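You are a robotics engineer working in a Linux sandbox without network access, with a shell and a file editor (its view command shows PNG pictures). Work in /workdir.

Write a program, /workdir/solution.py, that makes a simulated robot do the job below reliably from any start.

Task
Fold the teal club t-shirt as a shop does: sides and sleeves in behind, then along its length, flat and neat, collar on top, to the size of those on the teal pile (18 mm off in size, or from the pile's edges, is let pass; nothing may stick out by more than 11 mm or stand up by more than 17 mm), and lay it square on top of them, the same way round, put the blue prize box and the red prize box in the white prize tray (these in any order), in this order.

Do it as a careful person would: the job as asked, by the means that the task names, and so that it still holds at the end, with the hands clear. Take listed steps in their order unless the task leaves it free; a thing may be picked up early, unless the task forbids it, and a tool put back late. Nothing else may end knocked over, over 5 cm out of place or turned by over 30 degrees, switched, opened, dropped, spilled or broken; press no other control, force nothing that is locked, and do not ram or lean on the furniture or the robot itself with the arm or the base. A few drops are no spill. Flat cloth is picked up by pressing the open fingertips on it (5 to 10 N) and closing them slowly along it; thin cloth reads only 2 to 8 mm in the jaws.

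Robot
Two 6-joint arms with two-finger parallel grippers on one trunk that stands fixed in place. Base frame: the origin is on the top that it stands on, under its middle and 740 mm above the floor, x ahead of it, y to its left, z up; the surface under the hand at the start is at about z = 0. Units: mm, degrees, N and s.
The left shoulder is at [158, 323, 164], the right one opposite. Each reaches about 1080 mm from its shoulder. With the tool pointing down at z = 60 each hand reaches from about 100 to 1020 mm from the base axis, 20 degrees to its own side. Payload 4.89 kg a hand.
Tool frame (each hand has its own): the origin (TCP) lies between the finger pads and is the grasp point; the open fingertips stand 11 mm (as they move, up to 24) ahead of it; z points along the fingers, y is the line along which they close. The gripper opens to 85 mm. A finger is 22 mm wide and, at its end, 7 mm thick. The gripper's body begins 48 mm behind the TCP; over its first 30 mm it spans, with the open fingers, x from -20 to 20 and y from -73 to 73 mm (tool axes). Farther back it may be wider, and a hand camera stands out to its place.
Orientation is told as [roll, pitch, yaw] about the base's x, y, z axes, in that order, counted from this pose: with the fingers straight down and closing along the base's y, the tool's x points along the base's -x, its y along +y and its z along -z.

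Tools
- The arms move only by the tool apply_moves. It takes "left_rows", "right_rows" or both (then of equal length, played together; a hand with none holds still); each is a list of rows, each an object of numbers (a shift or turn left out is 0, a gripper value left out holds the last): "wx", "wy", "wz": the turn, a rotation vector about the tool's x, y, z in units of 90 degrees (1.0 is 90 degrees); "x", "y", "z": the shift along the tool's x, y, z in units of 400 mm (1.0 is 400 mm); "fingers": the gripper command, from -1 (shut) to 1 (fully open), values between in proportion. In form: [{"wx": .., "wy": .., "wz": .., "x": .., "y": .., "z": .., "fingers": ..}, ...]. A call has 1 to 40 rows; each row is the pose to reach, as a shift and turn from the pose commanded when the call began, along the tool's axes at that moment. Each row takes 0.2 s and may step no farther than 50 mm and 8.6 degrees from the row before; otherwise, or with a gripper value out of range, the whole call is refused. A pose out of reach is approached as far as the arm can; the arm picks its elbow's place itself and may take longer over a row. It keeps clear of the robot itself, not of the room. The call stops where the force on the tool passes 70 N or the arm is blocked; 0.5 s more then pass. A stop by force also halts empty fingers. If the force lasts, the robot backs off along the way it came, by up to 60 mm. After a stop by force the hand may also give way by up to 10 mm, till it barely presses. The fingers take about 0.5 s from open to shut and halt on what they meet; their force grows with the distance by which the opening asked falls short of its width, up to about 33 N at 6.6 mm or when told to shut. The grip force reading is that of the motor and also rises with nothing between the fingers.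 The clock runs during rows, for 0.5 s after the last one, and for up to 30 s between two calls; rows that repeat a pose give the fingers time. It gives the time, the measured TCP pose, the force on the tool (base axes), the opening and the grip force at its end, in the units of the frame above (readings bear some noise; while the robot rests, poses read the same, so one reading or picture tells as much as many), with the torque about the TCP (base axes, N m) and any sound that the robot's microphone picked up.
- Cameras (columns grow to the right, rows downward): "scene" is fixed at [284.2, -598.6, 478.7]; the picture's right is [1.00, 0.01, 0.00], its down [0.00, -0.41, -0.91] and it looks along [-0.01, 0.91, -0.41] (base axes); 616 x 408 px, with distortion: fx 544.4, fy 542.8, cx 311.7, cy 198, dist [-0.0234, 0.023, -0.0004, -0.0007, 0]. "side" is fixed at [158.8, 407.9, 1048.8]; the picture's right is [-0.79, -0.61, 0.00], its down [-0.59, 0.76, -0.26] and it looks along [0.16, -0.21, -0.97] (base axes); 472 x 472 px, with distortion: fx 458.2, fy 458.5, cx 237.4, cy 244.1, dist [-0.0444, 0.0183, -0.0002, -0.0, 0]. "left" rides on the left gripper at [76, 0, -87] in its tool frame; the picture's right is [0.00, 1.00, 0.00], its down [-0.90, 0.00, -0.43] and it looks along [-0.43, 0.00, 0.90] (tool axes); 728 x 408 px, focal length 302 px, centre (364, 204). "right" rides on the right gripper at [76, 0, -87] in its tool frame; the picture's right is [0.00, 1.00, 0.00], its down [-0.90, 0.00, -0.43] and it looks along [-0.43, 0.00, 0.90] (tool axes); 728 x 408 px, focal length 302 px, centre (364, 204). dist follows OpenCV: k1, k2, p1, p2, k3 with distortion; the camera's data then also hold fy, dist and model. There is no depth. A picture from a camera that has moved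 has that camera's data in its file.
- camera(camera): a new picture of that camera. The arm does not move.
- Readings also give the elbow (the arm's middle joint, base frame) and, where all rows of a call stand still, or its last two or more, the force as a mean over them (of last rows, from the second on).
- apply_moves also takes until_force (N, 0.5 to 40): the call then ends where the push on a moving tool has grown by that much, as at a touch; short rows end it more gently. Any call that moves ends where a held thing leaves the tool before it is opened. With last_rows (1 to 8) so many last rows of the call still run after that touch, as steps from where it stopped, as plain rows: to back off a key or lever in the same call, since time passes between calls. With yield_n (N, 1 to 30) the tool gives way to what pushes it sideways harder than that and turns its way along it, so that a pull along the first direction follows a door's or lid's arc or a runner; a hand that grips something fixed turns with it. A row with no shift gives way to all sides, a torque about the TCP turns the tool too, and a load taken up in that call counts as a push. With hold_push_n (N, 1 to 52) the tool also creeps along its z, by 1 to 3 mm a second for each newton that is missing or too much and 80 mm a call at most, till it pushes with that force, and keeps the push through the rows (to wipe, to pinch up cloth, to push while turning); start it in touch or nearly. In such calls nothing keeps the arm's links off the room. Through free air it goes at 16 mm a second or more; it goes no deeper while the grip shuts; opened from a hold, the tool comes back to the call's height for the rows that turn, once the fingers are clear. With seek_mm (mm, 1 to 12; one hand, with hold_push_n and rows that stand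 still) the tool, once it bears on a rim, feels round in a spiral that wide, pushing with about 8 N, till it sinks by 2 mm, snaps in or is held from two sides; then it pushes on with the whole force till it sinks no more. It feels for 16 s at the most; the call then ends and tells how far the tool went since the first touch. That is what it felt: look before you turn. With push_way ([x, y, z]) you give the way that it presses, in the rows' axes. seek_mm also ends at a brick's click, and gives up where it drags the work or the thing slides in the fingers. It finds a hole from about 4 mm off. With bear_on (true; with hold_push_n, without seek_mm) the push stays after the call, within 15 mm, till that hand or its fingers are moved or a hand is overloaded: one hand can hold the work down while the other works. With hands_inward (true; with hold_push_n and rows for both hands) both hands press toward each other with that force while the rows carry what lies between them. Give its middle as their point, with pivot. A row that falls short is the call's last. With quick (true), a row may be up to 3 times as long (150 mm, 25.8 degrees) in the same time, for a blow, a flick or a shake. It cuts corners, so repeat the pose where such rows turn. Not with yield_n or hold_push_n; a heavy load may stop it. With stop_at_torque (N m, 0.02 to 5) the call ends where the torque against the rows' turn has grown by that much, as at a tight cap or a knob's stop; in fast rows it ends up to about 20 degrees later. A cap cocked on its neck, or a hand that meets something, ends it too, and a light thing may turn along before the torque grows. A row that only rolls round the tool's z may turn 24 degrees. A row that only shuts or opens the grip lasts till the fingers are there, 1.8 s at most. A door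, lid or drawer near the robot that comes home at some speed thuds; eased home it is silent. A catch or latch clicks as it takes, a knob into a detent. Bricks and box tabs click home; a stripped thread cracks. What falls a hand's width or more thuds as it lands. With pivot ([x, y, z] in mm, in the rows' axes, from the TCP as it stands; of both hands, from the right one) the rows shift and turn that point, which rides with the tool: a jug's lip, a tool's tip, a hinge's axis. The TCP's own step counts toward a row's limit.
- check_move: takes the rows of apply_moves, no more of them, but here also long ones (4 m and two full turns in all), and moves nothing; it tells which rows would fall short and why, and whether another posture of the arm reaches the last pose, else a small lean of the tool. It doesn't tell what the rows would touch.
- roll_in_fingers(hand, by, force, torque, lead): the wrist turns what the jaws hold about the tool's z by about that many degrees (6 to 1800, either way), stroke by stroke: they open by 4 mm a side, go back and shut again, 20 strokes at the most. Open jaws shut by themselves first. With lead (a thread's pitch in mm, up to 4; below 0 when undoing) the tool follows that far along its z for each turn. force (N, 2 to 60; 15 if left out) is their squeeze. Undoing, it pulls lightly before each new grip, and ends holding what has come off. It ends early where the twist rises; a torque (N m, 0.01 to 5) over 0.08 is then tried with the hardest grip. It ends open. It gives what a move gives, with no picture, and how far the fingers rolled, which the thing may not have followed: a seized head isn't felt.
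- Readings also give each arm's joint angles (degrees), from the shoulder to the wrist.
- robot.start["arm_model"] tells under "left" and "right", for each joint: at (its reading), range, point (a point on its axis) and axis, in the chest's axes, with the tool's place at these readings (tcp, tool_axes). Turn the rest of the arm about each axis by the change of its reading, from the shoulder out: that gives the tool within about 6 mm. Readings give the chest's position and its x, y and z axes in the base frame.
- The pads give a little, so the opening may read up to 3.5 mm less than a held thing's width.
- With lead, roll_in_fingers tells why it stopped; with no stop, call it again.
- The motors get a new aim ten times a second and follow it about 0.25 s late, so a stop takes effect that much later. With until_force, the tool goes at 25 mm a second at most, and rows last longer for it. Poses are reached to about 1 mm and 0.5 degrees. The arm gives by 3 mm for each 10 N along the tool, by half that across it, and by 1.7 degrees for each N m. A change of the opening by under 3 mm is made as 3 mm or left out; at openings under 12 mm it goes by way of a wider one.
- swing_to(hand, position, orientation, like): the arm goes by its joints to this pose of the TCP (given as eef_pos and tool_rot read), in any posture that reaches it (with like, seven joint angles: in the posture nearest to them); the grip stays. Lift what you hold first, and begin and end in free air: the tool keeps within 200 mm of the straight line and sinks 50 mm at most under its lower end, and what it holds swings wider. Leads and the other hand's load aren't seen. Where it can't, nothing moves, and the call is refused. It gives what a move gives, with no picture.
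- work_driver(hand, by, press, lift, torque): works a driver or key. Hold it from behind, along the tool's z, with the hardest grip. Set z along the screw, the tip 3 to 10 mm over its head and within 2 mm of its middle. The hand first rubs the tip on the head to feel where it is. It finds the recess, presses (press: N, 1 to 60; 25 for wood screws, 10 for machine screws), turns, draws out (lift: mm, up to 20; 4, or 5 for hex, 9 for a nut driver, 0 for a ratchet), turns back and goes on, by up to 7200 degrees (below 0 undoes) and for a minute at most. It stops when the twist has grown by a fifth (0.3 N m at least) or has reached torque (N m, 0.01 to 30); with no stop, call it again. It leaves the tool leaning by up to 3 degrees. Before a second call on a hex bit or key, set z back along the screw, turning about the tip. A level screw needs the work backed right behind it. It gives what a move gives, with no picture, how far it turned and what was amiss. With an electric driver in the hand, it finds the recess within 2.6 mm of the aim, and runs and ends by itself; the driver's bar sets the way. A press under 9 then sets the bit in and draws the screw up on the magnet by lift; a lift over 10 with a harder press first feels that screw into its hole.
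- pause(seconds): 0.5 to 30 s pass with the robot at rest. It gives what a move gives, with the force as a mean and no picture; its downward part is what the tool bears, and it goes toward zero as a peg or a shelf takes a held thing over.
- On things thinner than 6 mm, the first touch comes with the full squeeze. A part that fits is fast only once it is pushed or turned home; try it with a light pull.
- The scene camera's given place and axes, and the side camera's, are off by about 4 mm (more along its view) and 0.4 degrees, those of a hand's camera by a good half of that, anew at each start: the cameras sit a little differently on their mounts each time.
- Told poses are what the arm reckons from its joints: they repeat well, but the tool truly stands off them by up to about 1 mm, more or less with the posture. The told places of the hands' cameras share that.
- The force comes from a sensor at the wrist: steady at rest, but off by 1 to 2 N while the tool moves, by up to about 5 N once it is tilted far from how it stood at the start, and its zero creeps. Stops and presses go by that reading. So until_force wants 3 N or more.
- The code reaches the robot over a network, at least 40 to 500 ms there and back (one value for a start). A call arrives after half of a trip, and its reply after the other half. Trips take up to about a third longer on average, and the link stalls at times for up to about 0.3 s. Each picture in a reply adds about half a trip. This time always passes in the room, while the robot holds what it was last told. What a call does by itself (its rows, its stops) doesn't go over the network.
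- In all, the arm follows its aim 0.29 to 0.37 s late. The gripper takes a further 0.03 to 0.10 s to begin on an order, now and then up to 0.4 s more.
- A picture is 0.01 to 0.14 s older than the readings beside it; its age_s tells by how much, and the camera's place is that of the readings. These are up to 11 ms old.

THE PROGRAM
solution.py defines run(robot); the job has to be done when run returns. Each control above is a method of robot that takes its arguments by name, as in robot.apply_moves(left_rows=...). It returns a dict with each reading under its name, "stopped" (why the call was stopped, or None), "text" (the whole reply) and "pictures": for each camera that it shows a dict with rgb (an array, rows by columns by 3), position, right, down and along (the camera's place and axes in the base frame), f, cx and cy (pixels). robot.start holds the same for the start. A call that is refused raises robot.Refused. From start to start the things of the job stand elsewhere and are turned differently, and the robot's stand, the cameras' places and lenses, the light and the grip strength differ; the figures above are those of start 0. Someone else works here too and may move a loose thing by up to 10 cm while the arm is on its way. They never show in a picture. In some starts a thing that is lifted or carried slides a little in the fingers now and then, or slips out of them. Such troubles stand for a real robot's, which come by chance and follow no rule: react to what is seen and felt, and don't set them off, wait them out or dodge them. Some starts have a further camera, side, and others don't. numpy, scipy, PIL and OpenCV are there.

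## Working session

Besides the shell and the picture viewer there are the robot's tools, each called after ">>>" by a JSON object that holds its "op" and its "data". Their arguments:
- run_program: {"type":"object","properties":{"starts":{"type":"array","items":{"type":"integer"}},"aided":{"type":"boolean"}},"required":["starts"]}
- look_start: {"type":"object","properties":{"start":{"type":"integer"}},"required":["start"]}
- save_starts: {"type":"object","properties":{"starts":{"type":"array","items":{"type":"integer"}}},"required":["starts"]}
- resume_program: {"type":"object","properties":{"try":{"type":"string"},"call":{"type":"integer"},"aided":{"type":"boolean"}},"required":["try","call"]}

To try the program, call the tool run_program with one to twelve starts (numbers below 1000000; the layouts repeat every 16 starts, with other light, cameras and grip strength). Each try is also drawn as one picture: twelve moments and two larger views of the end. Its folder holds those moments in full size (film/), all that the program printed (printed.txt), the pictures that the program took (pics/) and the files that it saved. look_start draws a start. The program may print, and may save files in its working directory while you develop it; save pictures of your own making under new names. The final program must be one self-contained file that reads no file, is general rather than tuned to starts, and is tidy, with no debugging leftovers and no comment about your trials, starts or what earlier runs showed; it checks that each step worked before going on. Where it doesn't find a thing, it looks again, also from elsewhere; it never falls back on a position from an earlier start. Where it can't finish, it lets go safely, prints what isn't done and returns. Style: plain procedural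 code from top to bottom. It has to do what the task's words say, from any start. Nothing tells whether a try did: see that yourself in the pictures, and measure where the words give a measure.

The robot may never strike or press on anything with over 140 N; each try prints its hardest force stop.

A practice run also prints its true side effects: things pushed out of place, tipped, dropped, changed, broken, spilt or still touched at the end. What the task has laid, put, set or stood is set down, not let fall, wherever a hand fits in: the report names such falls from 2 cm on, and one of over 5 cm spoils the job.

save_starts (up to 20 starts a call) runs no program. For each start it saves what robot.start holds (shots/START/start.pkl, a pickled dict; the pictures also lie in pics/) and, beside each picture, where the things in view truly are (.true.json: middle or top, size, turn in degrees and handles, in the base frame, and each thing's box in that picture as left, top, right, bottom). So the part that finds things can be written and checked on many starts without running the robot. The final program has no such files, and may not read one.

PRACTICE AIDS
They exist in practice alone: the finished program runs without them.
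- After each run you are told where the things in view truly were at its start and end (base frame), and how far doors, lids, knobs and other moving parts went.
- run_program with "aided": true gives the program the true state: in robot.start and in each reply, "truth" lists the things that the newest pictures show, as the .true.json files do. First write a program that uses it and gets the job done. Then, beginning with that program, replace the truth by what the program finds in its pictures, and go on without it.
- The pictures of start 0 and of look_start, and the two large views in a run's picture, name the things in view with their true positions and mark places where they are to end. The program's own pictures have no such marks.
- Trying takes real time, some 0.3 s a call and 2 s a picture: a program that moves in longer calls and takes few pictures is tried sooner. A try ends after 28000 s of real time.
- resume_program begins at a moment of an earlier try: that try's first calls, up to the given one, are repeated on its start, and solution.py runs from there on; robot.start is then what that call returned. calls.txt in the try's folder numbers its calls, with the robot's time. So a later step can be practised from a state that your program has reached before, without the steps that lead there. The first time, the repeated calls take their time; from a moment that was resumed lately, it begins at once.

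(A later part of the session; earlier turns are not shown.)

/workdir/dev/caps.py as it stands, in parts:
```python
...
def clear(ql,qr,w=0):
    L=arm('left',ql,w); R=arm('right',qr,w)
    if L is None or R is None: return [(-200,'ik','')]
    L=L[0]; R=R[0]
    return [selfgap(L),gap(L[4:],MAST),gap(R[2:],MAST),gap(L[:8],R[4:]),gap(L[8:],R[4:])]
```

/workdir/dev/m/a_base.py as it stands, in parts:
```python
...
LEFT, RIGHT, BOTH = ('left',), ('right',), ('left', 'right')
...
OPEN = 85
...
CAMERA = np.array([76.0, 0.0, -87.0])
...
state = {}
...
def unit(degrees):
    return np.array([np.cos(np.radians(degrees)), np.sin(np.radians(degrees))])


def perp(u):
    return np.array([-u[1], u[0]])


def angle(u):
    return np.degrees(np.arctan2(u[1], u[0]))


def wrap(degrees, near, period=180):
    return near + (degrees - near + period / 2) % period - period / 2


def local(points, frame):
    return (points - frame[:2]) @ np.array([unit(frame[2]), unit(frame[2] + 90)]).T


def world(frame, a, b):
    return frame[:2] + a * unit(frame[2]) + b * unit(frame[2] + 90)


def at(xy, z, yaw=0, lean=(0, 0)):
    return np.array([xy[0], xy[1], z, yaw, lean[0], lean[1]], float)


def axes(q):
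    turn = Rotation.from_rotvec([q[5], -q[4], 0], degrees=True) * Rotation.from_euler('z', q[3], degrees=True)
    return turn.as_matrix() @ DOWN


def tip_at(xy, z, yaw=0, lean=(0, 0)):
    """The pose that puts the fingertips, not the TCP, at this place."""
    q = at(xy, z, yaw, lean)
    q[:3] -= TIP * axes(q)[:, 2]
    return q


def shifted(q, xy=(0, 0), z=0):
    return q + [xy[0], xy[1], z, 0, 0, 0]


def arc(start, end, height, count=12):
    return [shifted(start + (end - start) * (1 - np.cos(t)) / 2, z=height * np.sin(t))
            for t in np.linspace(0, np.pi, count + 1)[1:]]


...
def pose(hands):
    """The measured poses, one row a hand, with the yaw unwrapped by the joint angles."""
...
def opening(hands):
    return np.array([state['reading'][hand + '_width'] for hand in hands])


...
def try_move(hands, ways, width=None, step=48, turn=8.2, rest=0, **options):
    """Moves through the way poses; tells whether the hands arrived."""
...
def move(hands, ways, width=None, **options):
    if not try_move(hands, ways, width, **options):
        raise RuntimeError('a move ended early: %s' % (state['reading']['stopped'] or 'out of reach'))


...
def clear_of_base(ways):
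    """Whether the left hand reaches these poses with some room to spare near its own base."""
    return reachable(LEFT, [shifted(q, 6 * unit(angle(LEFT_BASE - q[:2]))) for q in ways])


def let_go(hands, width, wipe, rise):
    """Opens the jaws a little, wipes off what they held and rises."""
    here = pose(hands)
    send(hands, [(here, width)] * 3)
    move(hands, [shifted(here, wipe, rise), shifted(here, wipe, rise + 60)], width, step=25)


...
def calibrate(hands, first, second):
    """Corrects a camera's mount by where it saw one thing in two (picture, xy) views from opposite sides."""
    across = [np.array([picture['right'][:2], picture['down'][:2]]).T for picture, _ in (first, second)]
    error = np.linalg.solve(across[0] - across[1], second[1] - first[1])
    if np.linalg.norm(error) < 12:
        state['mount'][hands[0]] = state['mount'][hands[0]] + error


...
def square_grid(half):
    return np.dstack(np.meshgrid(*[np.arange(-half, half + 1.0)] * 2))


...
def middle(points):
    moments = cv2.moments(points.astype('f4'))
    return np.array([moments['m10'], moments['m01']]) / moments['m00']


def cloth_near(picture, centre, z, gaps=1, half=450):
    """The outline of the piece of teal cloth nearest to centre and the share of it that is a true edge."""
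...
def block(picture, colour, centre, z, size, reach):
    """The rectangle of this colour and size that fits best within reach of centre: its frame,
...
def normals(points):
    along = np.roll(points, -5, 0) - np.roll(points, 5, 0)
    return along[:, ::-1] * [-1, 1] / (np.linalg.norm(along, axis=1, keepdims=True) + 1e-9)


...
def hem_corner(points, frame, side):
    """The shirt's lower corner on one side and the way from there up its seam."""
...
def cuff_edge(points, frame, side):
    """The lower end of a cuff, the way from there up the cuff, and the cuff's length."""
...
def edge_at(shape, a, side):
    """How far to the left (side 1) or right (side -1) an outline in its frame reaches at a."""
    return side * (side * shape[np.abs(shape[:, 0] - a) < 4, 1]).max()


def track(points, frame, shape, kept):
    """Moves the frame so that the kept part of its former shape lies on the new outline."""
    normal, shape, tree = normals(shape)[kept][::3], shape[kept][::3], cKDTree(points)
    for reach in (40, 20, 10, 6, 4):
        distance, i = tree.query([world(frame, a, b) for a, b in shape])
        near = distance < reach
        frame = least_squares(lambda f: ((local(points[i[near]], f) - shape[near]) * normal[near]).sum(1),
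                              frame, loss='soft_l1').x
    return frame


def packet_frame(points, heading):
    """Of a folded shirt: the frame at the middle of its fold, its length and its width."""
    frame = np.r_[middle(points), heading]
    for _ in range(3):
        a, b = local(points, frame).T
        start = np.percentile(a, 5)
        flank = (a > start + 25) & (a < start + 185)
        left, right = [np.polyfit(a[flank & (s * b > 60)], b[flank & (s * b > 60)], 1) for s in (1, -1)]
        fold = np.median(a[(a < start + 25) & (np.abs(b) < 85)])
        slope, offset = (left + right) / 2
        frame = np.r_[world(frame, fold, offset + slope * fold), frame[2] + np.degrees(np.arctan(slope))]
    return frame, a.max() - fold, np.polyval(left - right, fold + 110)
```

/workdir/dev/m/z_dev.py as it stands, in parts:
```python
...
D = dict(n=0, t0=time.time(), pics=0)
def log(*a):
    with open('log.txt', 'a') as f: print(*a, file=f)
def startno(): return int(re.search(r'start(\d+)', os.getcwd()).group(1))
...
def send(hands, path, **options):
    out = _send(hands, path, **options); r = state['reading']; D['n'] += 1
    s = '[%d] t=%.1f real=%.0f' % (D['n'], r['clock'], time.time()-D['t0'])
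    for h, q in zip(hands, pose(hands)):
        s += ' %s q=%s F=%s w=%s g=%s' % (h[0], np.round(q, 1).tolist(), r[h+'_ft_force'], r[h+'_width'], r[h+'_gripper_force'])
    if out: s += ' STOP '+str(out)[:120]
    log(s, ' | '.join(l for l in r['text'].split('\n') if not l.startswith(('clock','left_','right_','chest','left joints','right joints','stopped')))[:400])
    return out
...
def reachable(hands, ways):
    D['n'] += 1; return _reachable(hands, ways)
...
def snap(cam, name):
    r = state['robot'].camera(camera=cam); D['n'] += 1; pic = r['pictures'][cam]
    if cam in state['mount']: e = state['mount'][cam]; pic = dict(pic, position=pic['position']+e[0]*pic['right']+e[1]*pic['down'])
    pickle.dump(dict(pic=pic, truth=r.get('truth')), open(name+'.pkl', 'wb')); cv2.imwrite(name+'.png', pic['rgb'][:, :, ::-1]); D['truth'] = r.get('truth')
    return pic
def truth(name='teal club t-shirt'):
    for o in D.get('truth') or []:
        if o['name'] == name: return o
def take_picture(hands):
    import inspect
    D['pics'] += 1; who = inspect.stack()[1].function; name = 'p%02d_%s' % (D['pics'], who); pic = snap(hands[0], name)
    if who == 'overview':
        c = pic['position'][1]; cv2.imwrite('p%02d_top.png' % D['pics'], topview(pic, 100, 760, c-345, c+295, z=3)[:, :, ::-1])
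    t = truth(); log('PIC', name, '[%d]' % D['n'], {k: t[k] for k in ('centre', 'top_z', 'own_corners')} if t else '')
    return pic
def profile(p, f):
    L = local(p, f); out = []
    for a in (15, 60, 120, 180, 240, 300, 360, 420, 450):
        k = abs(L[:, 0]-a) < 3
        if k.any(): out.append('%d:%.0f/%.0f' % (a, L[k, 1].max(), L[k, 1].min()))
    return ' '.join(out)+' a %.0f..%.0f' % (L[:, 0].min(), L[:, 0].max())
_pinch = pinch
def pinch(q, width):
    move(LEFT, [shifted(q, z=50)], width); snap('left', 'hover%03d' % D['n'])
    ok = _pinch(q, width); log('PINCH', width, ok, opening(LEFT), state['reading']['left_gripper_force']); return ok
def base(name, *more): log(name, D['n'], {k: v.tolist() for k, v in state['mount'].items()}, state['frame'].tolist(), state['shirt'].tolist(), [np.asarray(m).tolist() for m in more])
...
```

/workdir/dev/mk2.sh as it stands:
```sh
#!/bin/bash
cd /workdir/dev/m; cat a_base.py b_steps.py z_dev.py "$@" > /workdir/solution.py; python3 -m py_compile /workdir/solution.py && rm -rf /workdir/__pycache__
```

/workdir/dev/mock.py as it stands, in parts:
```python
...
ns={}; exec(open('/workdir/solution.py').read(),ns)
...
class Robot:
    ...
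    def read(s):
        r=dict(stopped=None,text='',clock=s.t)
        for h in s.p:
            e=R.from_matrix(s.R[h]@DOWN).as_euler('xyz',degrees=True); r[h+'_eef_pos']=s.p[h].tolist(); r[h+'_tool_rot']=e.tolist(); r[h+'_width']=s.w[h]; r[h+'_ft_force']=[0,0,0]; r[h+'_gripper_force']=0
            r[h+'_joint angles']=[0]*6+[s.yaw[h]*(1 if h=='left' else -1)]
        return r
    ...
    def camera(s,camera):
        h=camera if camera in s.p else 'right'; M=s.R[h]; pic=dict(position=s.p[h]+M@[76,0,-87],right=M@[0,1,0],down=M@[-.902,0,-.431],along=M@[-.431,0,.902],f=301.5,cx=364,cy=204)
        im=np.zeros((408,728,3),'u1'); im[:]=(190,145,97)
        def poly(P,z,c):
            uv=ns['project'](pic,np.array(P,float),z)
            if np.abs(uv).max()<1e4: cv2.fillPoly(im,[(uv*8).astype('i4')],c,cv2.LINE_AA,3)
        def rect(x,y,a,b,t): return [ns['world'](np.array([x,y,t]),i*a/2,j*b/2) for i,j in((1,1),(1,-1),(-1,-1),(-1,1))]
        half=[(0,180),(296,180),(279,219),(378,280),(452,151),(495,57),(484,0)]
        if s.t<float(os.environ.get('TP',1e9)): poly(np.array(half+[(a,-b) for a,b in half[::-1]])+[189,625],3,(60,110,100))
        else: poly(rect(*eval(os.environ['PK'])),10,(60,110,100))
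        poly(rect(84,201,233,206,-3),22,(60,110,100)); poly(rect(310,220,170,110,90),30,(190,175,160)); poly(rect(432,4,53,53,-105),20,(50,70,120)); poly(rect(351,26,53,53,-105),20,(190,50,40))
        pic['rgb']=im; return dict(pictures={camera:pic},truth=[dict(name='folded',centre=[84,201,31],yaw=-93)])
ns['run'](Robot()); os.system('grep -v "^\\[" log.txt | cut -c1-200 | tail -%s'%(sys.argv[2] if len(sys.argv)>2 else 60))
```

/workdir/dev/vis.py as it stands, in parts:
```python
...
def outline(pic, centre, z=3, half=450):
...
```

```bash
cd /workdir/dev/m; cp b_steps.py b_steps_031.txt; cp a_base.py a_base_031.txt
python3 - <<'E'
s=open('a_base.py').read()
old=s[s.index('def track('):]
new='''def track(points, frame, shape, kept):
    """Moves the frame so that the kept part of its former shape lies on the new outline."""
    normal, shape, tree = normals(shape)[kept][::3], shape[kept][::3], cKDTree(points)
    former = world(frame, shape[:, :1], shape[:, 1:])
    shift = min(12 * square_grid(10).reshape(-1, 2), key=lambda s: tree.query(former + s)[0].clip(0, 25).mean())
    frame = frame + np.r_[shift, 0]
    for reach in (40, 20, 10, 6, 4):
        distance, i = tree.query(world(frame, shape[:, :1], shape[:, 1:]))
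        near = distance < reach
        frame = least_squares(lambda f: ((local(points[i[near]], f) - shape[near]) * normal[near]).sum(1),
                              frame, loss='soft_l1').x
    return frame


def packet_frame(points, heading):
    """Of a folded shirt: the frame at the middle of its fold, its length and its width; else None."""
    frame = np.r_[middle(points), heading]
    for _ in range(3):
        a, b = local(points, frame).T
        start = np.percentile(a, 5)
        flanks = [(a > start + 25) & (a < start + 185) & (side * b > 60) for side in (1, -1)]
        end = (a < start + 25) & (np.abs(b) < 85)
        if min(part.sum() for part in flanks + [end]) < 40:
            return None
        left, right = [np.polyfit(a[flank], b[flank], 1) for flank in flanks]
        fold = np.median(a[end])
        slope, offset = (left + right) / 2
        frame = np.r_[world(frame, fold, offset + slope * fold), frame[2] + np.degrees(np.arctan(slope))]
    length, width = a.max() - fold, np.polyval(left - right, fold + 110)
    return (frame, length, width) if 180 < length < 300 and 160 < width < 270 else None
'''
open('a_base.py','w').write(s.replace(old,new))
E
cat > b_steps.py <<'E'


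# ---------------------------------------------------------------- finding the pile, the tray and the boxes

TRAY = (171, 113)             # outside, as seen from above
BOX, BOX_ON_EDGE = (54, 54), (56, 30)
BLOCKS = {'white': ([TRAY], 25), 'red': ([BOX, BOX_ON_EDGE], 20), 'blue': ([BOX, BOX_ON_EDGE], 20)}
PILE_EDGE_Z = 22
LEFT_ASIDE = at((100, 900), 320)
RIGHT_ASIDE = at((400, -60), 300)


def look_from(xy, yaw=0, tilt=10):
    """A picture from the right hand's camera standing above xy; at a tilt of 25 it looks straight down."""
    q = at(xy, 420, yaw, -tilt * unit(yaw))
    q[:3] -= axes(q) @ CAMERA
    try_move(RIGHT, [q], OPEN, rest=2)
    return take_picture(RIGHT)


def find_pile(z=PILE_EDGE_Z):
    """The frame at the middle of the top shirt's fold, its length and its width."""
    for stand in ((130, 190), (260, 120), (260, -100)):
        for _ in range(2):
            stand = np.array(stand, float)
            points, edge = cloth_near(look_from(stand, tilt=25), stand, z, gaps=15, half=320)
            if points is None:
                break
            found = packet_frame(points, 0)
            if found and edge > 0.97:
                return found
            stand = middle(points) + [50, 0]
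    raise RuntimeError('the pile is not to be seen')


def best_block(picture, colour, centre, reach):
    """The frame and size of the tray or box of this colour, or None."""
    sizes, z = BLOCKS[colour]
    fits = [(*block(picture, colour, centre, z, size, reach), size) for size in sizes]
    frame, fit, seen, size = max(fits, key=lambda found: found[1] * (found[2] > 0.8))
    return (frame, size) if fit > 0.72 and seen > 0.8 else None


def find_blocks(colours):
    """Looks from one place after another till it has seen the things of all these colours."""
    found = {}
    for stand in ((190, 90), (190, 210), (220, -50), (330, 140), (330, -150), (350, 270), (130, 100)):
        picture = look_from(stand)
        for colour in colours:
            found[colour] = found.get(colour) or best_block(picture, colour, np.add(stand, (130.0, 0)), 240)
        if all(found.values()):
            return [found[colour] for colour in colours]
    raise RuntimeError('not to be seen: the %s thing' % ' and the '.join(c for c in colours if not found[c]))


def calibrate_right_camera():
    (tray, _), = find_blocks(['white'])
    views = []
    for yaw in (170, 0):
        picture = look_from(tray[:2], yaw)
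        views.append((picture, block(picture, 'white', tray[:2], 35, TRAY, 25)[0][:2]))
    calibrate(RIGHT, *views)


# ---------------------------------------------------------------- folding

# Places on the spread shirt are told in its frame, which stands at the middle of the hem.
CUFF_LOW, CUFF_SPAN = np.array([279, 219]), np.array([101, 59])
HEM_WIDTH, CHEST_WIDTH = 194, 204         # of the shirt with its sides folded in
ROLL = 17                                 # cloth that a side fold takes up in its bend
SLEEVE_LEAD = {1: (10, 0, 12), -1: (-10, 14, 16)}     # by side: a and b beyond the mirror image, and z
# Tries at pinching an edge: the opening, how far inside the edge, and the least reading of a good hold.
PINCHES = [(24, 11, 3.4), (22, 9, 3.0), (26, 12, 3.0), (24, 12, 2.6), (26, 14, 2.2), (29, 16, 1.8)]
HEM_WAY = ((40, 55, 20), (100, 110, 40), (200, 120, 45), (300, 100, 32), (415, 35, 20))      # a, z, lean


def overview(centre, z=3, gaps=1):
    """The outline of the shirt near centre, seen by the left hand from high up."""
    x = min(state['shirt'][0] - 20, centre[0] - 20, 410)
    high = at((x, centre[1]), 490, 0, (-max(9.5 - 0.09 * (centre[0] - 20 - x), 0), 0))
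    here = pose(LEFT)[0]
    move(LEFT, [shifted(high, z=-160)] * int(here[0] > x + 20 and here[2] < 400) + [high], OPEN, rest=2)
    for aside in (0, 120, -120):
        if aside:
            try_move(LEFT, [shifted(high, (0, aside))], rest=2)
        picture = take_picture(LEFT)
        points, _ = cloth_near(picture, centre + (0, aside), z, gaps)
        if points is not None:
            return points, picture
    raise RuntimeError('the shirt is not to be seen')


def find_shirt():
    """Finds the spread shirt's outline and frame, and corrects the left camera's mount on the way."""
    state['shirt'] = np.array([400.0, 640.0])
    for _ in range(2):
        state['shirt'] = middle(overview(state['shirt'])[0]) + (10, 0)
    centre = state['shirt']
    move(LEFT, [at(centre + (20, 0), 520, 160, 15 * unit(-20))], OPEN, rest=2)
    opposite = take_picture(LEFT)
    points, picture = overview(centre)
    frame = np.r_[centre, 0]
    moved = track(cloth_near(opposite, centre, 3)[0], frame, local(points, frame), np.ones(len(points), bool))
    calibrate(LEFT, (picture, frame[:2]), (opposite, moved[:2]))
    points, _ = overview(centre)
    frame = np.r_[middle(points) - (250, 0), 0]
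    for _ in range(2):
        hem = (hem_corner(points, frame, 1)[0] + hem_corner(points, frame, -1)[0]) / 2
        cuffs = (cuff_edge(points, frame, 1)[0] + cuff_edge(points, frame, -1)[0]) / 2
        frame = np.r_[hem, angle(cuffs - hem)]
    state['outline'], state['frame'] = points, frame


def shirt_shape():
    return local(state['outline'], state['frame'])


def look_again(kept):
    """Looks at the shirt anew and follows its frame by the part of the outline that was left alone."""
    shape = shirt_shape()
    state['outline'], _ = overview(state['shirt'])
    state['frame'] = track(state['outline'], state['frame'], shape, kept(*shape.T))


def press_and_shut(widths, force):
    """Presses the left fingertips straight down while the jaws go through these openings."""
    here = pose(LEFT)[0]
    send(LEFT, [(here, width) for width in widths], hold_push_n=force, push_way=(-axes(here)[2]).tolist())


def pinch(q, width, least):
    """Pinches an edge of the cloth; tells whether the jaws hold both its layers."""
    move(LEFT, [shifted(q, z=50), q], width)
    press_and_shut([width] * 5 + [17, 12] * (width < 27) + [0] * 2, 8)
    squeezed = np.interp(state['reading']['left_gripper_force'], (10, 20), (0, 0.8))
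    if least - squeezed < opening(LEFT)[0] < 12:
        return True
    let_go(LEFT, width, (0, 0), 15)
    return False


def fold_sleeve(side, fold):
    """Turns a sleeve, and the side below it, in over the line b = fold."""
    for width, inset, least in PINCHES:
        frame = state['frame']
        low, way, length = cuff_edge(state['outline'], frame, side)
        if pinch(tip_at(low + 0.65 * length * way - side * inset * perp(way), 7, angle(way)), width, least):
            break
        look_again(lambda a, b: side * b < 60)
    else:
        raise RuntimeError('a cuff could not be pinched')
    a, b = CUFF_LOW + 0.65 * CUFF_SPAN + (inset + width / 2) * unit(-60)
    ahead, across, z = SLEEVE_LEAD[side]
    end = tip_at(world(frame, a + ahead, 2 * fold - side * (b - ROLL + across)), z,
                 frame[2] - side * 30, 45 * unit(frame[2] + side * 60))
    move(LEFT, arc(pose(LEFT)[0], end, 95), step=30)
    back = -30 * axes(end)[:, 2]
    let_go(LEFT, 20, back[:2], back[2])


def fold_side(side, fold, half_body):
    """Turns the lower end of a side in over the line b = fold."""
    for width, inset, least in PINCHES:
        frame = state['frame']
        corner, way = hem_corner(state['outline'], frame, side)
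        yaw = angle(way) + 180 * (side < 0)
        if side < 0:
            move(LEFT, [at((340, 570), 200, yaw)], width)
        b = 2 * fold - side * (half_body - inset - width / 2 - ROLL)
        for a, tilt in ((14, 0), (14, 15), (14, 25), (14, 32), (29, 32), (44, 32), (59, 32)):
            lean, z = -tilt * unit(frame[2]), 11 * np.sin(np.radians(tilt))
            start = tip_at(corner + a * way - side * inset * perp(way), 7 + z, yaw, lean)
            end = tip_at(world(frame, a, b), 9 + z, wrap(frame[2], yaw), lean)
            if clear_of_base([shifted(start, z=50), shifted(start, z=-7)] + arc(start, end, 42, 4)):
                break
        if pinch(start, width, least):
            break
        look_again(lambda a, b: side * b < 60)
    else:
        raise RuntimeError('a side could not be pinched')
    move(LEFT, arc(pose(LEFT)[0], end, 42, 10), step=30)
    let_go(LEFT, 20, -15 * unit(frame[2] + side * 90), 15)


def beyond_fold(side, fold, places):
    """How far the shirt still reaches beyond the line b = fold at these places along it."""
    return max(side * (edge_at(shirt_shape(), a, side) - fold) for a in places)


def fold_sides():
    """Folds the left side and its sleeve in, then the right ones."""
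    half_body = (edge_at(shirt_shape(), 120, 1) - edge_at(shirt_shape(), 120, -1)) / 2
    for side in (1, -1):
        for a, width, places in ((50, HEM_WIDTH, (15, 40)), (340, CHEST_WIDTH, (300, 340, 380))):
            fold = width / 2
            if side < 0:
                fold = np.clip(edge_at(shirt_shape(), a, 1) - width, -fold - 10, -fold + 10)
            for _ in range(3):
                if a < 200:
                    fold_side(side, fold, half_body)
                else:
                    fold_sleeve(side, fold)
                look_again(lambda a, b: side * b < 55)
                if beyond_fold(side, fold, places) < 45:
                    break
            else:
                raise RuntimeError('a side does not stay folded')


def fold_in_half():
    """Gathers the hem with both folded sides between the jaws and carries it up to the collar."""
    for a in (15, 20, 25):
        frame, shape = state['frame'], shirt_shape()
        ahead = unit(frame[2])
        middles = [(edge_at(shape, end, 1) + edge_at(shape, end, -1)) / 2 for end in (20, 430)]
        for tilt in (0, 15, 25, 32):
            start = at(world(frame, a, middles[0]), 22 + 11 * np.sin(np.radians(tilt)), frame[2], -tilt * ahead)
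            start[:3] -= 12 * axes(start)[:, 2]
            if clear_of_base([shifted(start, z=50), shifted(start, z=-12)]):
                break
        move(LEFT, [shifted(start, z=50), start], OPEN)
        press_and_shut([OPEN] * 7 + [0] * 2, 7)
        if opening(LEFT)[0] > 3:
            break
        let_go(LEFT, OPEN, (0, 0), 15)
        look_again(lambda a, b: a > 150)
    else:
        raise RuntimeError('the hem could not be gathered')
    move(LEFT, [tip_at(world(frame, a, np.interp(a, (0, 450), middles)), z, frame[2], -tilt * ahead)
                for a, z, tilt in HEM_WAY], step=35)
    let_go(LEFT, 40, 15 * ahead, 12)
    move(LEFT, [at(world(frame, 300, 0), 250, frame[2])])
    return find_packet(world(frame, 360, 0), frame[2])


def find_packet(centre, heading):
    """The frame at the middle of the folded shirt's fold."""
    for aside in (0, -80):
        found = packet_frame(overview(centre + (0, aside), z=10, gaps=15)[0], heading)
        if found:
            return found[0]
    raise RuntimeError('the shirt does not lie folded to size')


# ---------------------------------------------------------------- laying the shirt on the pile

MEETING = np.array([520.0, 405.0])        # both hands reach a shirt that lies here
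SLIDE_HEADING = 138                       # of the sliding hand; the shirt lags behind it
SKEW = 4                                  # makes up for the twist that the hands' unlike leans give the shirt
# Way of the held fold: a and z over the pile's fold, the leans of both hands that keep the arms clear of
# their bases and the mast, and the share of the sideways lean that follows the pile's place.
LAYING = np.array([(347, 305, 0, -3, 0, 3, 0), (325, 280, 0, -3, 0, 3, 0), (295, 258, 2, -3, 2, 3, 0),
                   (252, 228, 5, -2, 5, 2, 0), (202, 192, 9, 2, 5, 5, 0.08), (146, 152, 13, 4, 1, 5, 0.33),
                   (91, 112, 23, 11, -10, 3, 0.76), (51, 80, 21, 10, -20, 0, 0.82), (29, 58, 27, 4, -29, -4, 0.73)])
PATS = ((165, -75), (165, 75), (165, 0), (85, -75), (85, 70), (85, 0))


def slide_packet(frame):
    """Slides and turns the folded shirt, under the open fingertips, to where both hands reach it."""
    for _ in range(3):
        centre = world(frame, 115, 0)
        move(LEFT, [at(centre, 120, frame[2]), at(centre, 34, frame[2])], OPEN)
        press_and_shut([OPEN] * 6, 5)
        start = pose(LEFT)[0]
        end = at(MEETING, start[2], SLIDE_HEADING)
        send(LEFT, [(start + (end - start) * min(i / 24, 1), OPEN) for i in range(1, 27)], hold_push_n=5)
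        move(LEFT, [shifted(pose(LEFT)[0], z=80)])
        frame = find_packet(MEETING, SLIDE_HEADING - 15)
        if np.linalg.norm(world(frame, 115, 0) - MEETING) < 60 and frame[2] > 95:
            return frame
    raise RuntimeError('the folded shirt could not be slid within reach of both hands')


def both_at(xy, z, heading, left_lean, right_lean, apart=116):
    """Both hands side by side on a fold, their cameras turned outward."""
    across = apart / 2 * unit(heading + 90)
    return np.array([tip_at(xy - across, z, heading - 270, left_lean),
                     tip_at(xy + across, z, heading - 90, right_lean)])


def scoop(frame):
    """Takes the folded shirt by its fold with both hands; returns the frame in which it lay."""
    for width, inset in ((50, 12), (50, 15), (56, 18)):
        ahead, across = unit(frame[2]), unit(frame[2] + 90)
        grasp = both_at(world(frame, inset, 0), 0, frame[2], 5 * ahead + 3 * across, 18 * ahead - 3 * across)
        grasp[:, 2] += (width / 2 + 7) * np.sin(np.radians([5, 18])) + 8
        away = at(grasp[1, :2] - (0, 200), 260, grasp[1, 3], grasp[1, 4:])
        move(LEFT, [pose(LEFT)[0] - [0, 0, 160, 40, 0, 0], shifted(grasp[0], z=170)], width)
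        move(RIGHT, [away, shifted(grasp[1], z=170)], width)
        move(BOTH, [shifted(grasp, z=70), grasp], width)
        send(BOTH, [(pose(BOTH), w) for w in [width] * 6 + [0] * 2], hold_push_n=7)
        if opening(BOTH).min() > 5.5:
            return frame
        let_go(BOTH, width, (0, 0), 15)
        move(RIGHT, [shifted(grasp[1], z=170), away, RIGHT_ASIDE])
        frame = find_packet(world(frame, 115, 0), frame[2])
    raise RuntimeError('the folded shirt could not be taken up')


def over_pile(pile, row, skew=SKEW, apart=116):
    """Both hands at a row of the laying way."""
    sideways = (pile[:2] - (-50, 200)) @ (0.27, 0.45) * np.array([0, 1])
    return both_at(world(pile + [0, 0, skew], row[0], 0), row[1], pile[2] + skew + 180,
                   *(row[2:6].reshape(2, 2) + row[6] * sideways), apart)


def carry_to_pile(frame, pile, size):
    """Lifts the shirt by its fold till it hangs and brings it before the pile; returns where that is now."""
    leans, heading = pose(BOTH)[:, 4:], pile[2] + SKEW + 180
    move(BOTH, [both_at(world(frame, a, b), z, frame[2], *leans)
                for a, b, z in ((15, 0, 50), (30, 5, 120), (35, 20, 200), (0, 50, 295))], step=35, rest=1)
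    start, end = world(frame, 0, 50), world(pile + [0, 0, SKEW], LAYING[0, 0], 0)
    move(BOTH, [both_at(start + s * (end - start), 295 + 10 * s, np.interp(s, (0, 0.8), (frame[2], heading)),
                        *((1 - s) * leans + s * LAYING[0, 2:6].reshape(2, 2))) for s in np.arange(1, 7) / 6],
         step=35, rest=3)
    if opening(BOTH).min() < 1.5:
        raise RuntimeError('the shirt has slipped out of a hand')
    points, _ = cloth_near(take_picture(RIGHT), world(pile, 115, 0), PILE_EDGE_Z, gaps=15, half=320)
    found = points is not None and packet_frame(points, pile[2])
    if found and np.abs(np.subtract(found[1:], size)).max() < 15 and np.linalg.norm(found[0] - pile) > 25:
        return found[0]
    return pile


def lay_on_pile(pile):
    """Lays the hanging shirt down from the collar on, presses the fold's corners and pats the rest flat."""
    ways = [over_pile(pile, row) for row in LAYING]
    move(BOTH, ways, step=25, turn=5)
    let_go(BOTH, 30, -18 * unit(pile[2]), 10)
    released, corners = pose(BOTH), over_pile(pile, np.r_[8, 52, LAYING[-1, 2:]], 0, 164)
    if reachable(BOTH, [shifted(corners, z=50), corners]):
        move(BOTH, [shifted(corners, z=50)], 0)
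        try_move(BOTH, [shifted(corners, z=8), corners], 0, step=10, rest=2)
        move(BOTH, [shifted(corners, z=50), released], 0)
    move(BOTH, [shifted(ways[-3], z=55), shifted(ways[-4], z=60), shifted(ways[-6], z=50), ways[0]], step=40)
    move(RIGHT, [RIGHT_ASIDE], OPEN)
    move(LEFT, [at((430, 400), 320), at((330, 760), 320), LEFT_ASIDE], OPEN)


def pat_flat(pile):
    for a, b in PATS:
        q = at(world(pile, a, b), 80, pile[2] + 90 * (b != 0), (-12 * (a < 100), 0))
        if reachable(RIGHT, [shifted(q, z=60), shifted(q, z=-20)]):
            move(RIGHT, [shifted(q, z=60), q], 60)
            send(RIGHT, [(q, 60)] * 7, hold_push_n=8)
            move(RIGHT, [shifted(q, z=60)])
    move(RIGHT, [at((250, 150), 250)])


def lies_square(pile, size):
    """Whether the pile, with the shirt on it, still has its outline."""
    points, _ = cloth_near(look_from(world(pile, 160, 0), tilt=25), world(pile, 115, 0), 45, gaps=15, half=320)
    if points is None:
        return False
    return bool(np.all(np.abs(local(points, pile) - (size[0] / 2, 0)) < np.divide(size, 2) + 25))


# ---------------------------------------------------------------- the prize boxes

GRASP_Z = 32
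CARRY_Z = 84                  # clears the tray's rim even with a box that has slid down the fingers


def take_box(colour, box, size, other):
    """Takes a box by two sides that are clear of the other box; tells whether it is held."""
    yaws = [wrap(box[2], 45)] + [wrap(box[2] + 90, 45)] * (size == BOX)
    yaw = max(yaws, key=lambda yaw: abs(unit(yaw) @ (other - box)[:2]))
    for view in (wrap(yaw, 0, 90), wrap(yaw, 90, 90), wrap(yaw, -90, 90)):
        move(RIGHT, [at(box[:2], 110, view)], OPEN, rest=2)
        found = best_block(take_picture(RIGHT), colour, box[:2], 25)
        if found:
            break
    else:
        return False
    box = found[0]
    grasp = at(box[:2], GRASP_Z + 14 * (size != BOX), wrap(box[2], yaw, 90))
    move(RIGHT, [at(box[:2], 110, grasp[3]), shifted(grasp, z=36)], 78)
    if try_move(RIGHT, [grasp], 78, step=6, until_force=8):
        send(RIGHT, [(grasp, 0)] * 3)
        if 18 < opening(RIGHT)[0] < 58 and try_move(RIGHT, [shifted(grasp, z=CARRY_Z - GRASP_Z)], step=15):
            if opening(RIGHT)[0] > 18:
                return True
    release_box()
    return False


def set_down(above):
    """Carries the held box there and lowers it till it touches; returns how far it came down."""
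    if try_move(RIGHT, [above], step=25, turn=6, rest=1) and opening(RIGHT)[0] > 18:
        try_move(RIGHT, [shifted(above, z=-68)], step=4, until_force=6)
    return above[2] - pose(RIGHT)[0, 2]


def release_box():
    here = pose(RIGHT)[0]
    width = min(max(opening(RIGHT)[0], 50) + 14, OPEN)
    send(RIGHT, [(here, width)] * 3)
    move(RIGHT, [shifted(here, z=40), at(here[:2], 160, here[3])], width, step=20)


def in_tray(box, tray):
    return bool(np.all(np.abs(local(box[:2], tray)) < np.divide(TRAY, 2) - 18))


def put_boxes_in_tray():
    for tries_left in range(8, -1, -1):
        (tray, _), *boxes = find_blocks(['white', 'blue', 'red'])
        outside = [i for i in (0, 1) if not in_tray(boxes[i][0], tray)]
        if not outside:
            return
        if not tries_left:
            break
        (box, size), (other, _) = boxes[outside[0]], boxes[1 - outside[0]]
        if not take_box(('blue', 'red')[outside[0]], box, size, other):
            continue
        tray[2] = wrap(tray[2], 90)
        end = -np.sign(local(other[:2], tray)[0]) if in_tray(other, tray) else 1
        taken = pose(RIGHT)[0]
        above = at(world(tray, 40 * end, 0), taken[2], tray[2])
        if set_down(above) < 34 and opening(RIGHT)[0] > 18:
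            move(RIGHT, [above], step=15)
            set_down(taken)
        release_box()
    raise RuntimeError('the boxes could not be put in the tray')


# ---------------------------------------------------------------- the job

def give_up():
    """Sets down whatever the hands still hold and lifts them clear."""
    holding = tuple(hand for hand in BOTH if 1 < opening([hand])[0] < 58
                    and state['reading'][hand + '_gripper_force'] > 2)
    if holding:
        here = pose(holding)
        try_move(holding, [shifted(here, z=24 - here[:, 2].min())], step=5, until_force=6)
        send(holding, [(pose(holding), 64)] * 3)
    for hands in (LEFT, RIGHT):
        here = pose(hands)[0]
        try_move(hands, [shifted(here, z=max(180 - here[2], 0))], step=25)


def run(robot):
    state.update(robot=robot, reading=robot.start, mount={hand: np.zeros(2) for hand in BOTH})
    to_do = ['fold the shirt', 'lay it square on the pile', 'put the boxes in the tray']
    try:
        move(LEFT, [LEFT_ASIDE], OPEN)
        calibrate_right_camera()
        pile, *size = find_pile()
        move(RIGHT, [RIGHT_ASIDE])
        move(LEFT, [at((330, 760), 330)])
        find_shirt()
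        fold_sides()
        packet = fold_in_half()
        to_do.remove('fold the shirt')

        packet = scoop(slide_packet(packet))
        pile = carry_to_pile(packet, pile, size)
        lay_on_pile(pile)
        pat_flat(pile)
        if lies_square(pile, size):
            to_do.remove('lay it square on the pile')

        put_boxes_in_tray()
        to_do.remove('put the boxes in the tray')
    except (RuntimeError, ValueError, TypeError, robot.Refused) as trouble:
        print('Stopped:', trouble)
        give_up()
    print('Not done: ' + '; '.join(to_do) if to_do else 'Done.')
E
python3 - <<'E'
s=open('/workdir/dev/m/z_dev.py').read()
s=s.replace('''def pinch(q, width):
    move(LEFT, [shifted(q, z=50)], width); snap('left', 'hover%03d' % D['n'])
    ok = _pinch(q, width); log(''','''def pinch(q, width, least):
    ok = _pinch(q, width, least); log(''')
s+='''
def traced(name, before=None, after=None):
    f = globals()[name]
    def g(*a, **k):
        if before: before(*a)
        out = f(*a, **k)
        if after: after(out, *a)
        return out
    globals()[name] = g
def top(tag):
    snap('right', 'pat'); t = truth(); log('TOP', tag, t and (t['top_z'], t['centre']))
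def _pile(out, *a):
    T = max((o for o in D['truth'] or [] if o['name'].startswith('folded')), key=lambda o: o['centre'][2], default=None); D['pile'] = out[0]; D['size'] = out[1:]
    log('PILE', out, T and (T['centre'], T['yaw'], local(out[0][:2], np.r_[T['centre'][:2], T['yaw']+90]).round(1), round(out[0][2]-T['yaw']-90, 1)))
def _views(tag):
    look_from((130, 190), tilt=25); snap('right', 'end'+tag); log('END'+tag, truth())
    look_from((330, 190), 0, 55); snap('right', 'e1'+tag)
traced('find_pile', after=_pile)
traced('find_shirt', after=lambda o: log('MOUNT', state['mount'], 'FRAME', state['frame'], profile(state['outline'], state['frame'])))
traced('look_again', after=lambda o, k: log('SHAPE', state['frame'].round(1), profile(state['outline'], state['frame'])))
traced('fold_sides', after=lambda o: (base('BASE1', D['pile'], D['size']), log('STRIP', profile(state['outline'], state['frame']))))
traced('packet_frame', after=lambda o, *a: log('PACKET' if D.get('inpacket') else 'PF', *(o or ['none'])))
traced('find_packet', before=lambda *a: D.update(inpacket=1), after=lambda *a: D.update(inpacket=0))
traced('fold_in_half', after=lambda o: base('BASE2', D['pile'], D['size'], o))
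traced('slide_packet', after=lambda o, *a: base('BASE3', D['pile'], D['size'], o))
traced('scoop', after=lambda o, *a: log('SCOOP', opening(BOTH)))
traced('carry_to_pile', after=lambda o, *a: log('CARRY', o, opening(BOTH)))
traced('lay_on_pile', after=lambda o, p: (base('BASE4', D['pile'], D['size']), _views('')))
traced('pat_flat', after=lambda o, p: _views('p'))
traced('lies_square', after=lambda o, *a: log('SQUARE', o))
traced('let_go', before=lambda h, w, wipe, rise: np.any(wipe) and take_picture(h[-1:]), after=lambda o, h, *a: len(h) > 1 and top('released'))
traced('give_up', before=lambda: log('FAIL', __import__('traceback').format_exc()))
'''
open('/workdir/dev/m/z_dev.py','w').write(s)
E
cat > x4.py <<'E'
_run = run
def run(robot):
    k = startno() % 16
    if k % 2: SLEEVE_LEAD[-1] = (0, 20, 16)
    log('VARIANT', SLEEVE_LEAD)
    _run(robot)
E
cd /workdir; bash dev/mk2.sh x4.py; cat > dev/trk.py <<'E'
# offline: new track against the old on saved overviews
import glob,pickle,re,sys
N={}; exec(open('/workdir/dev/m/a_base.py').read(),N); O={}; exec(open('/workdir/dev/m/a_base_031.txt').read(),O)
import numpy as np,time
for d in sorted(glob.glob('/workdir/runs/022*'))[::2]:
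    L=open(d+'/log.txt').read(); fr=np.array(re.search(r'FRAME \[(.*?)\]',L).group(1).split(),float); fs=sorted(glob.glob(d+'/p*_overview.pkl'))
    fs=[f for f in fs if int(f.split('/')[-1][1:3])>=9][:-2]; c=fr[:2]+(260,0); last=None; out=[]
    for f in fs:
        p=N['cloth_near'](pickle.load(open(f,'rb'))['pic'],c,3)[0]
        if last is not None:
            sh=N['local'](last,fr); side=1 if N['edge_at'](sh,340,1)>150 else -1; kept=side*sh[:,1]<55; t=time.time()
            a=N['track'](p,fr,sh,kept); t=time.time()-t; b=O['track'](p,fr,sh,kept); m=N['track'](p+[70,-60],fr,sh,kept)-[70,-60,0]; fr=b; out.append('%.1f/%.1f'%(abs(a-b).max(),abs(m-b).max()))
        last=p
    print(d[-3:],*out,round(t,2))
E
python3 dev/trk.py
```

```text
144 0.0/0.0 0.0/0.0 0.0/0.0 0.0/0.0 0.1
146 0.0/0.0 0.0/0.0 0.0/0.0 0.0/0.0 0.0/0.0 0.0/0.0 0.11
148 0.0/0.0 0.0/0.0 0.0/0.0 0.0/0.0 0.0/0.0 0.0/0.0 0.0/0.0 0.0/0.0 0.11
150 0.0/0.0 0.0/0.0 0.0/0.0 0.0/0.0 0.0/0.0 0.0/0.0 0.0/0.0 0.0/0.0 0.1
152 0.0/0.0 0.0/0.0 0.0/0.0 0.0/0.0 0.0/0.0 0.0/0.0 0.11
154 0.0/0.0 0.0/0.0 0.0/0.0 0.0/0.0 0.0/0.0 0.0/0.0 0.0/0.0 0.0/0.0 0.0/0.0 0.0/0.0 0.0/0.0 0.0/0.0 0.1
```

```bash
cd /workdir; python3 - <<'E'
s=open('dev/mock.py').read()
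s=s.replace("if s.t<float(os.environ.get('TP',1e9)): poly","if not PK: poly").replace("else: poly(rect(*eval(os.environ['PK'])),10,(60,110,100))","else: poly(rect(*PK),10,(60,110,100))")
s=s.replace("ns['run'](Robot());","""PK=[]
if not os.environ.get('RAW'):
    ns['beyond_fold']=lambda *a:0; fp=ns['find_packet']
    def find_packet(c,h): PK[:]=[c[0],c[1],230,206,h]; return fp(c,h)
    ns['find_packet']=find_packet
ns['run'](Robot());""")
s=s.replace("truth=[dict(name='folded',centre=[84,201,31],yaw=-93)]","truth=[dict(name='folded',centre=[84,201,31],yaw=-93)]")
open('dev/mock.py','w').write(s)
E
python3 dev/mock.py 0 70 | grep -v ^PIC; RAW=1 python3 dev/mock.py 1 8
```

```text
PF [-32.34555196 206.96869112  -2.98126884] 233.4958747710855 206.86098445095527
PILE (array([-32.34555196, 206.96869112,  -2.98126884]), np.float64(233.4958747710855), np.float64(206.86098445095527)) ([84, 201, 31], -93, array([-1.165e+02, -1.000e-01]), np.float64(0.0))
MOUNT {'left': array([ 0.07648482, -0.45788609]), 'right': array([0., 0.])} FRAME [ 1.90134685e+02  6.25249627e+02 -4.96691188e-02] 15:180/-181 60:181/-180 120:181/-181 180:181/-181 240:181/-181 300:2
PINCH 24 True [3.6] 0
SHAPE [190.1 625.2  -0. ] 15:180/-181 60:181/-180 120:181/-181 180:181/-181 240:181/-181 300:235/-235 360:272/-272 420:199/-211 450:159/-158 a -2..495
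PINCH 24 True [3.6] 0
SHAPE [190.1 625.2  -0. ] 15:180/-181 60:181/-180 120:181/-181 180:181/-181 240:181/-181 300:235/-235 360:272/-272 420:199/-211 450:159/-158 a -2..495
PINCH 24 True [3.6] 0
SHAPE [190.1 625.2  -0. ] 15:180/-181 60:181/-180 120:181/-181 180:181/-181 240:181/-181 300:235/-235 360:272/-272 420:199/-211 450:159/-158 a -2..495
PINCH 24 True [3.6] 0
SHAPE [190.1 625.2  -0. ] 15:180/-181 60:181/-180 120:181/-181 180:181/-181 240:181/-181 300:235/-235 360:272/-272 420:199/-211 450:159/-158 a -2..495
BASE1 62 {'left': [0.07648482466519374, -0.45788608638015765], 'right': [0.0, 0.0]} [190.13468468683823, 625.2496267466935, -0.04966911875306084] [448.6342053732732, 624.7101886150425] [[-32.345551961
STRIP 15:180/-181 60:181/-180 120:181/-181 180:181/-181 240:181/-181 300:235/-235 360:272/-272 420:199/-211 450:159/-158 a -2..495
PACKET [4.34134549e+02 6.24937547e+02 7.33148120e-15] 231.00000000000003 208.00000000000006
BASE2 72 {'left': [0.07648482466519374, -0.45788608638015765], 'right': [0.0, 0.0]} [190.13468468683823, 625.2496267466935, -0.04966911875306084] [448.6342053732732, 624.7101886150425] [[-32.345551961
PACKET [582.82455903 307.87014458 123.20172694] 232.72917203713715 208.27933910260774
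BASE3 78 {'left': [0.07648482466519374, -0.45788608638015765], 'right': [0.0, 0.0]} [190.13468468683823, 625.2496267466935, -0.04966911875306084] [448.6342053732732, 624.7101886150425] [[-32.345551961
SCOOP [7.2 7.2]
PF [-32.72614035 207.33401165  -3.09994504] 234.55749218758507 207.23121212995798
CARRY [-32.34555196 206.96869112  -2.98126884] [7.2 7.2]
TOP released None
BASE4 97 {'left': [0.07648482466519374, -0.45788608638015765], 'right': [0.0, 0.0]} [190.13468468683823, 625.2496267466935, -0.04966911875306084] [448.6342053732732, 624.7101886150425] [[-32.345551961
END None
ENDp None
SQUARE True
FAIL Traceback (most recent call last):
  File "<string>", line 781, in run
  File "<string>", line 742, in put_boxes_in_tray
RuntimeError: the boxes could not be put in the tray

Stopped: the boxes could not be put in the tray
Not done: put the boxes in the tray
PIC p15_overview [52] 
SHAPE [190.1 625.2  -0. ] 15:180/-181 60:181/-180 120:181/-181 180:181/-181 240:181/-181 300:235/-235 360:272/-272 420:199/-211 450:159/-158 a -2..495
FAIL Traceback (most recent call last):
  File "<string>", line 770, in run
  File "<string>", line 849, in g
  File "<string>", line 525, in fold_sides
RuntimeError: a side does not stay folded

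Stopped: a side does not stay folded
Not done: fold the shirt; lay it square on the pile; put the boxes in the tray
```

```bash
cd /workdir; python3 - <<'E'
import glob,pickle,re
N={}; exec(open('/workdir/dev/m/a_base.py').read()+open('/workdir/dev/m/b_steps.py').read(),N)
import numpy as np
for d in sorted(glob.glob('runs/022*')):
    fs=sorted(glob.glob(d+'/p*_lay_on_pile.pkl'))
    if len(fs)<2: continue
    p0=N['packet_frame'](N['cloth_near'](pickle.load(open(d+'/p04_look_from.pkl','rb'))['pic'],np.array([130.,190]),22,15,320)[0],0)
    pts,_=N['cloth_near'](pickle.load(open(fs[1],'rb'))['pic'],N['world'](p0[0],115,0),22,15,320); f=N['packet_frame'](pts,p0[0][2])
    pe,_=N['cloth_near'](pickle.load(open(d+'/endp.pkl','rb'))['pic'],N['world'](p0[0],115,0),45,15,320); s=np.array(p0[1:])
    print(d[-3:],p0[0].round(1),s.round(),f and ((f[0]-p0[0]).round(1),np.round(np.array(f[1:])-s)), 'over',(np.abs(N['local'](pe,p0[0])-(s[0]/2,0))-s/2).max(0).round())
exec(open('/workdir/dev/caps.py').read())
for x,y,t in ((32,177,0),(32,218,0),(89,177,-3),(89,218,5),(85,198,4),(60,198,-4)):
    pile=np.r_[np.array([x,y])-116*unit(t),t]
    print((x,y,t),['%.0f%s/%s'%min(clear(*N['over_pile'](pile,r))) for r in N['LAYING'][3:]],'%.0f%s/%s'%min(clear(*N['over_pile'](pile,np.r_[8,52,N['LAYING'][-1,2:]],0,164))))
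E
```

```text
144 [-25.9 206.8  -3.7] [232. 208.] None over [21. 20.]
145 [-25.4 184.5   2.4] [230. 206.] None over [18. 30.]
146 [-32.5 194.9  -1.9] [234. 208.] None over [16. 17.]
147 [-2.410e+01  2.144e+02  2.000e-01] [234. 209.] None over [157.  21.]
148 [-27.9 211.2   0.9] [237. 209.] None over [15. 20.]
149 [-29.  193.4   0.4] [237. 209.] None over [20. 16.]
150 [-33.  200.7  -0.4] [240. 211.] None over [16. 14.]
151 [-83.  168.7   2.9] [238. 206.] None over [19. 25.]
153 [-33.3 206.5   1.2] [237. 209.] None over [18. 16.]
154 [-34.9 206.4   4.9] [236. 206.] None over [65. 55.]
155 [-31.  189.    4.2] [238. 208.] None over [18. 14.]
(32, 177, 0) ['41w3/w3', '40w3/w3', '36cam/sh', '34cam/sh', '35w1/w3', '38w1/w3'] 13cam/mast
(32, 218, 0) ['25f1/sh', '-200ik/', '30kn/sh', '34cam/sh', '40cam/sh', '45w1/w3'] 22cam/mast
(89, 177, -3) ['41w3/w3', '39w3/w3', '38w3/w3', '42grip/grip', '39cam/sh', '42cam/sh'] 19cam/mast
(89, 218, 5) ['41w3/w3', '38f1/sh', '34kn/sh', '36cam/sh', '35cam/sh', '40cam/sh'] 19cam/brk
(85, 198, 4) ['41w3/w3', '40w3/w3', '42w3/w3', '35cam/sh', '35cam/sh', '46cam/sh'] 25cam/brk
(60, 198, -4) ['41w3/w3', '39w3/w3', '38w3/w3', '40cam/sh', '36cam/sh', '45cam/sh'] 11cam/mast
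```

```bash
cd /workdir; cat > dev/lay4.py <<'E'
import glob,pickle,re,json
N={}; exec(open('/workdir/dev/m/a_base.py').read()+open('/workdir/dev/m/b_steps.py').read(),N)
exec(open('/workdir/dev/caps.py').read())
piles={}
for d in sorted(glob.glob('/workdir/shots/*'),key=lambda s:int(s.split('/')[-1])):
    for f in glob.glob(d+'/**/*.true.json',recursive=True):
        J=json.load(open(f)); J=J if isinstance(J,list) else J.get('things') or J.get('truth') or list(J.values())[0]
        T=[o for o in J if isinstance(o,dict) and o['name'].startswith('folded') and o['centre'][2]>20]
        if T: piles[int(d.split('/')[-1])]=(T[0]['centre'][0],T[0]['centre'][1],T[0]['yaw']+90)
for k,(x,y,t) in piles.items():
    pile=np.r_[np.array([x,y])-116*unit(t),t]; Q=[N['over_pile'](pile,r) for r in N['LAYING'][2:]]
    print(k,(x,y,t),['%.0f%s/%s'%min(clear(*q)) for q in Q],'r',[round(np.linalg.norm((q[0,:3]-242*axes(q[0])[:,2])[:2]-(60,420))) for q in Q])
E
python3 dev/lay4.py; python3 - <<'E'
import glob,pickle,re,cv2
N={}; exec(open('/workdir/dev/m/a_base.py').read()+open('/workdir/dev/m/b_steps.py').read(),N)
import numpy as np
ims=[]
for d in sorted(glob.glob('/workdir/runs/022*'))[:8:2]:
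    fs=sorted(glob.glob(d+'/p*_lay_on_pile.pkl'))
    m,s=N['colour_mask'](pickle.load(open(fs[1],'rb'))['pic'],'teal',np.array([90,200.]),22,220,15); ims.append((m*150+s*100).astype('u1'))
cv2.imwrite('/workdir/v/t.png',np.hstack(ims))
E
```

```text
0 (84.0, 201.0, -3.0) ['47w3/w3', '41w3/w3', '39w3/w3', '38w3/w3', '41grip/grip', '37cam/sh', '37cam/sh'] r [236, 196, 177, 183, 252, 266, 271]
2 (80.0, 193.0, -2.0) ['47w3/w3', '41w3/w3', '39w3/w3', '39w3/w3', '42cam/sh', '36cam/sh', '41cam/sh'] r [235, 197, 179, 182, 246, 259, 268]
10 (82.0, 217.0, 5.0) ['47w3/w3', '41w3/w3', '32f1/sh', '32kn/sh', '34cam/sh', '34cam/sh', '43cam/sh'] r [203, 163, 147, 164, 245, 264, 274]
11 (85.0, 198.0, 4.0) ['47w3/w3', '41w3/w3', '40w3/w3', '42w3/w3', '35cam/sh', '35cam/sh', '46cam/sh'] r [218, 181, 165, 172, 239, 257, 268]
```

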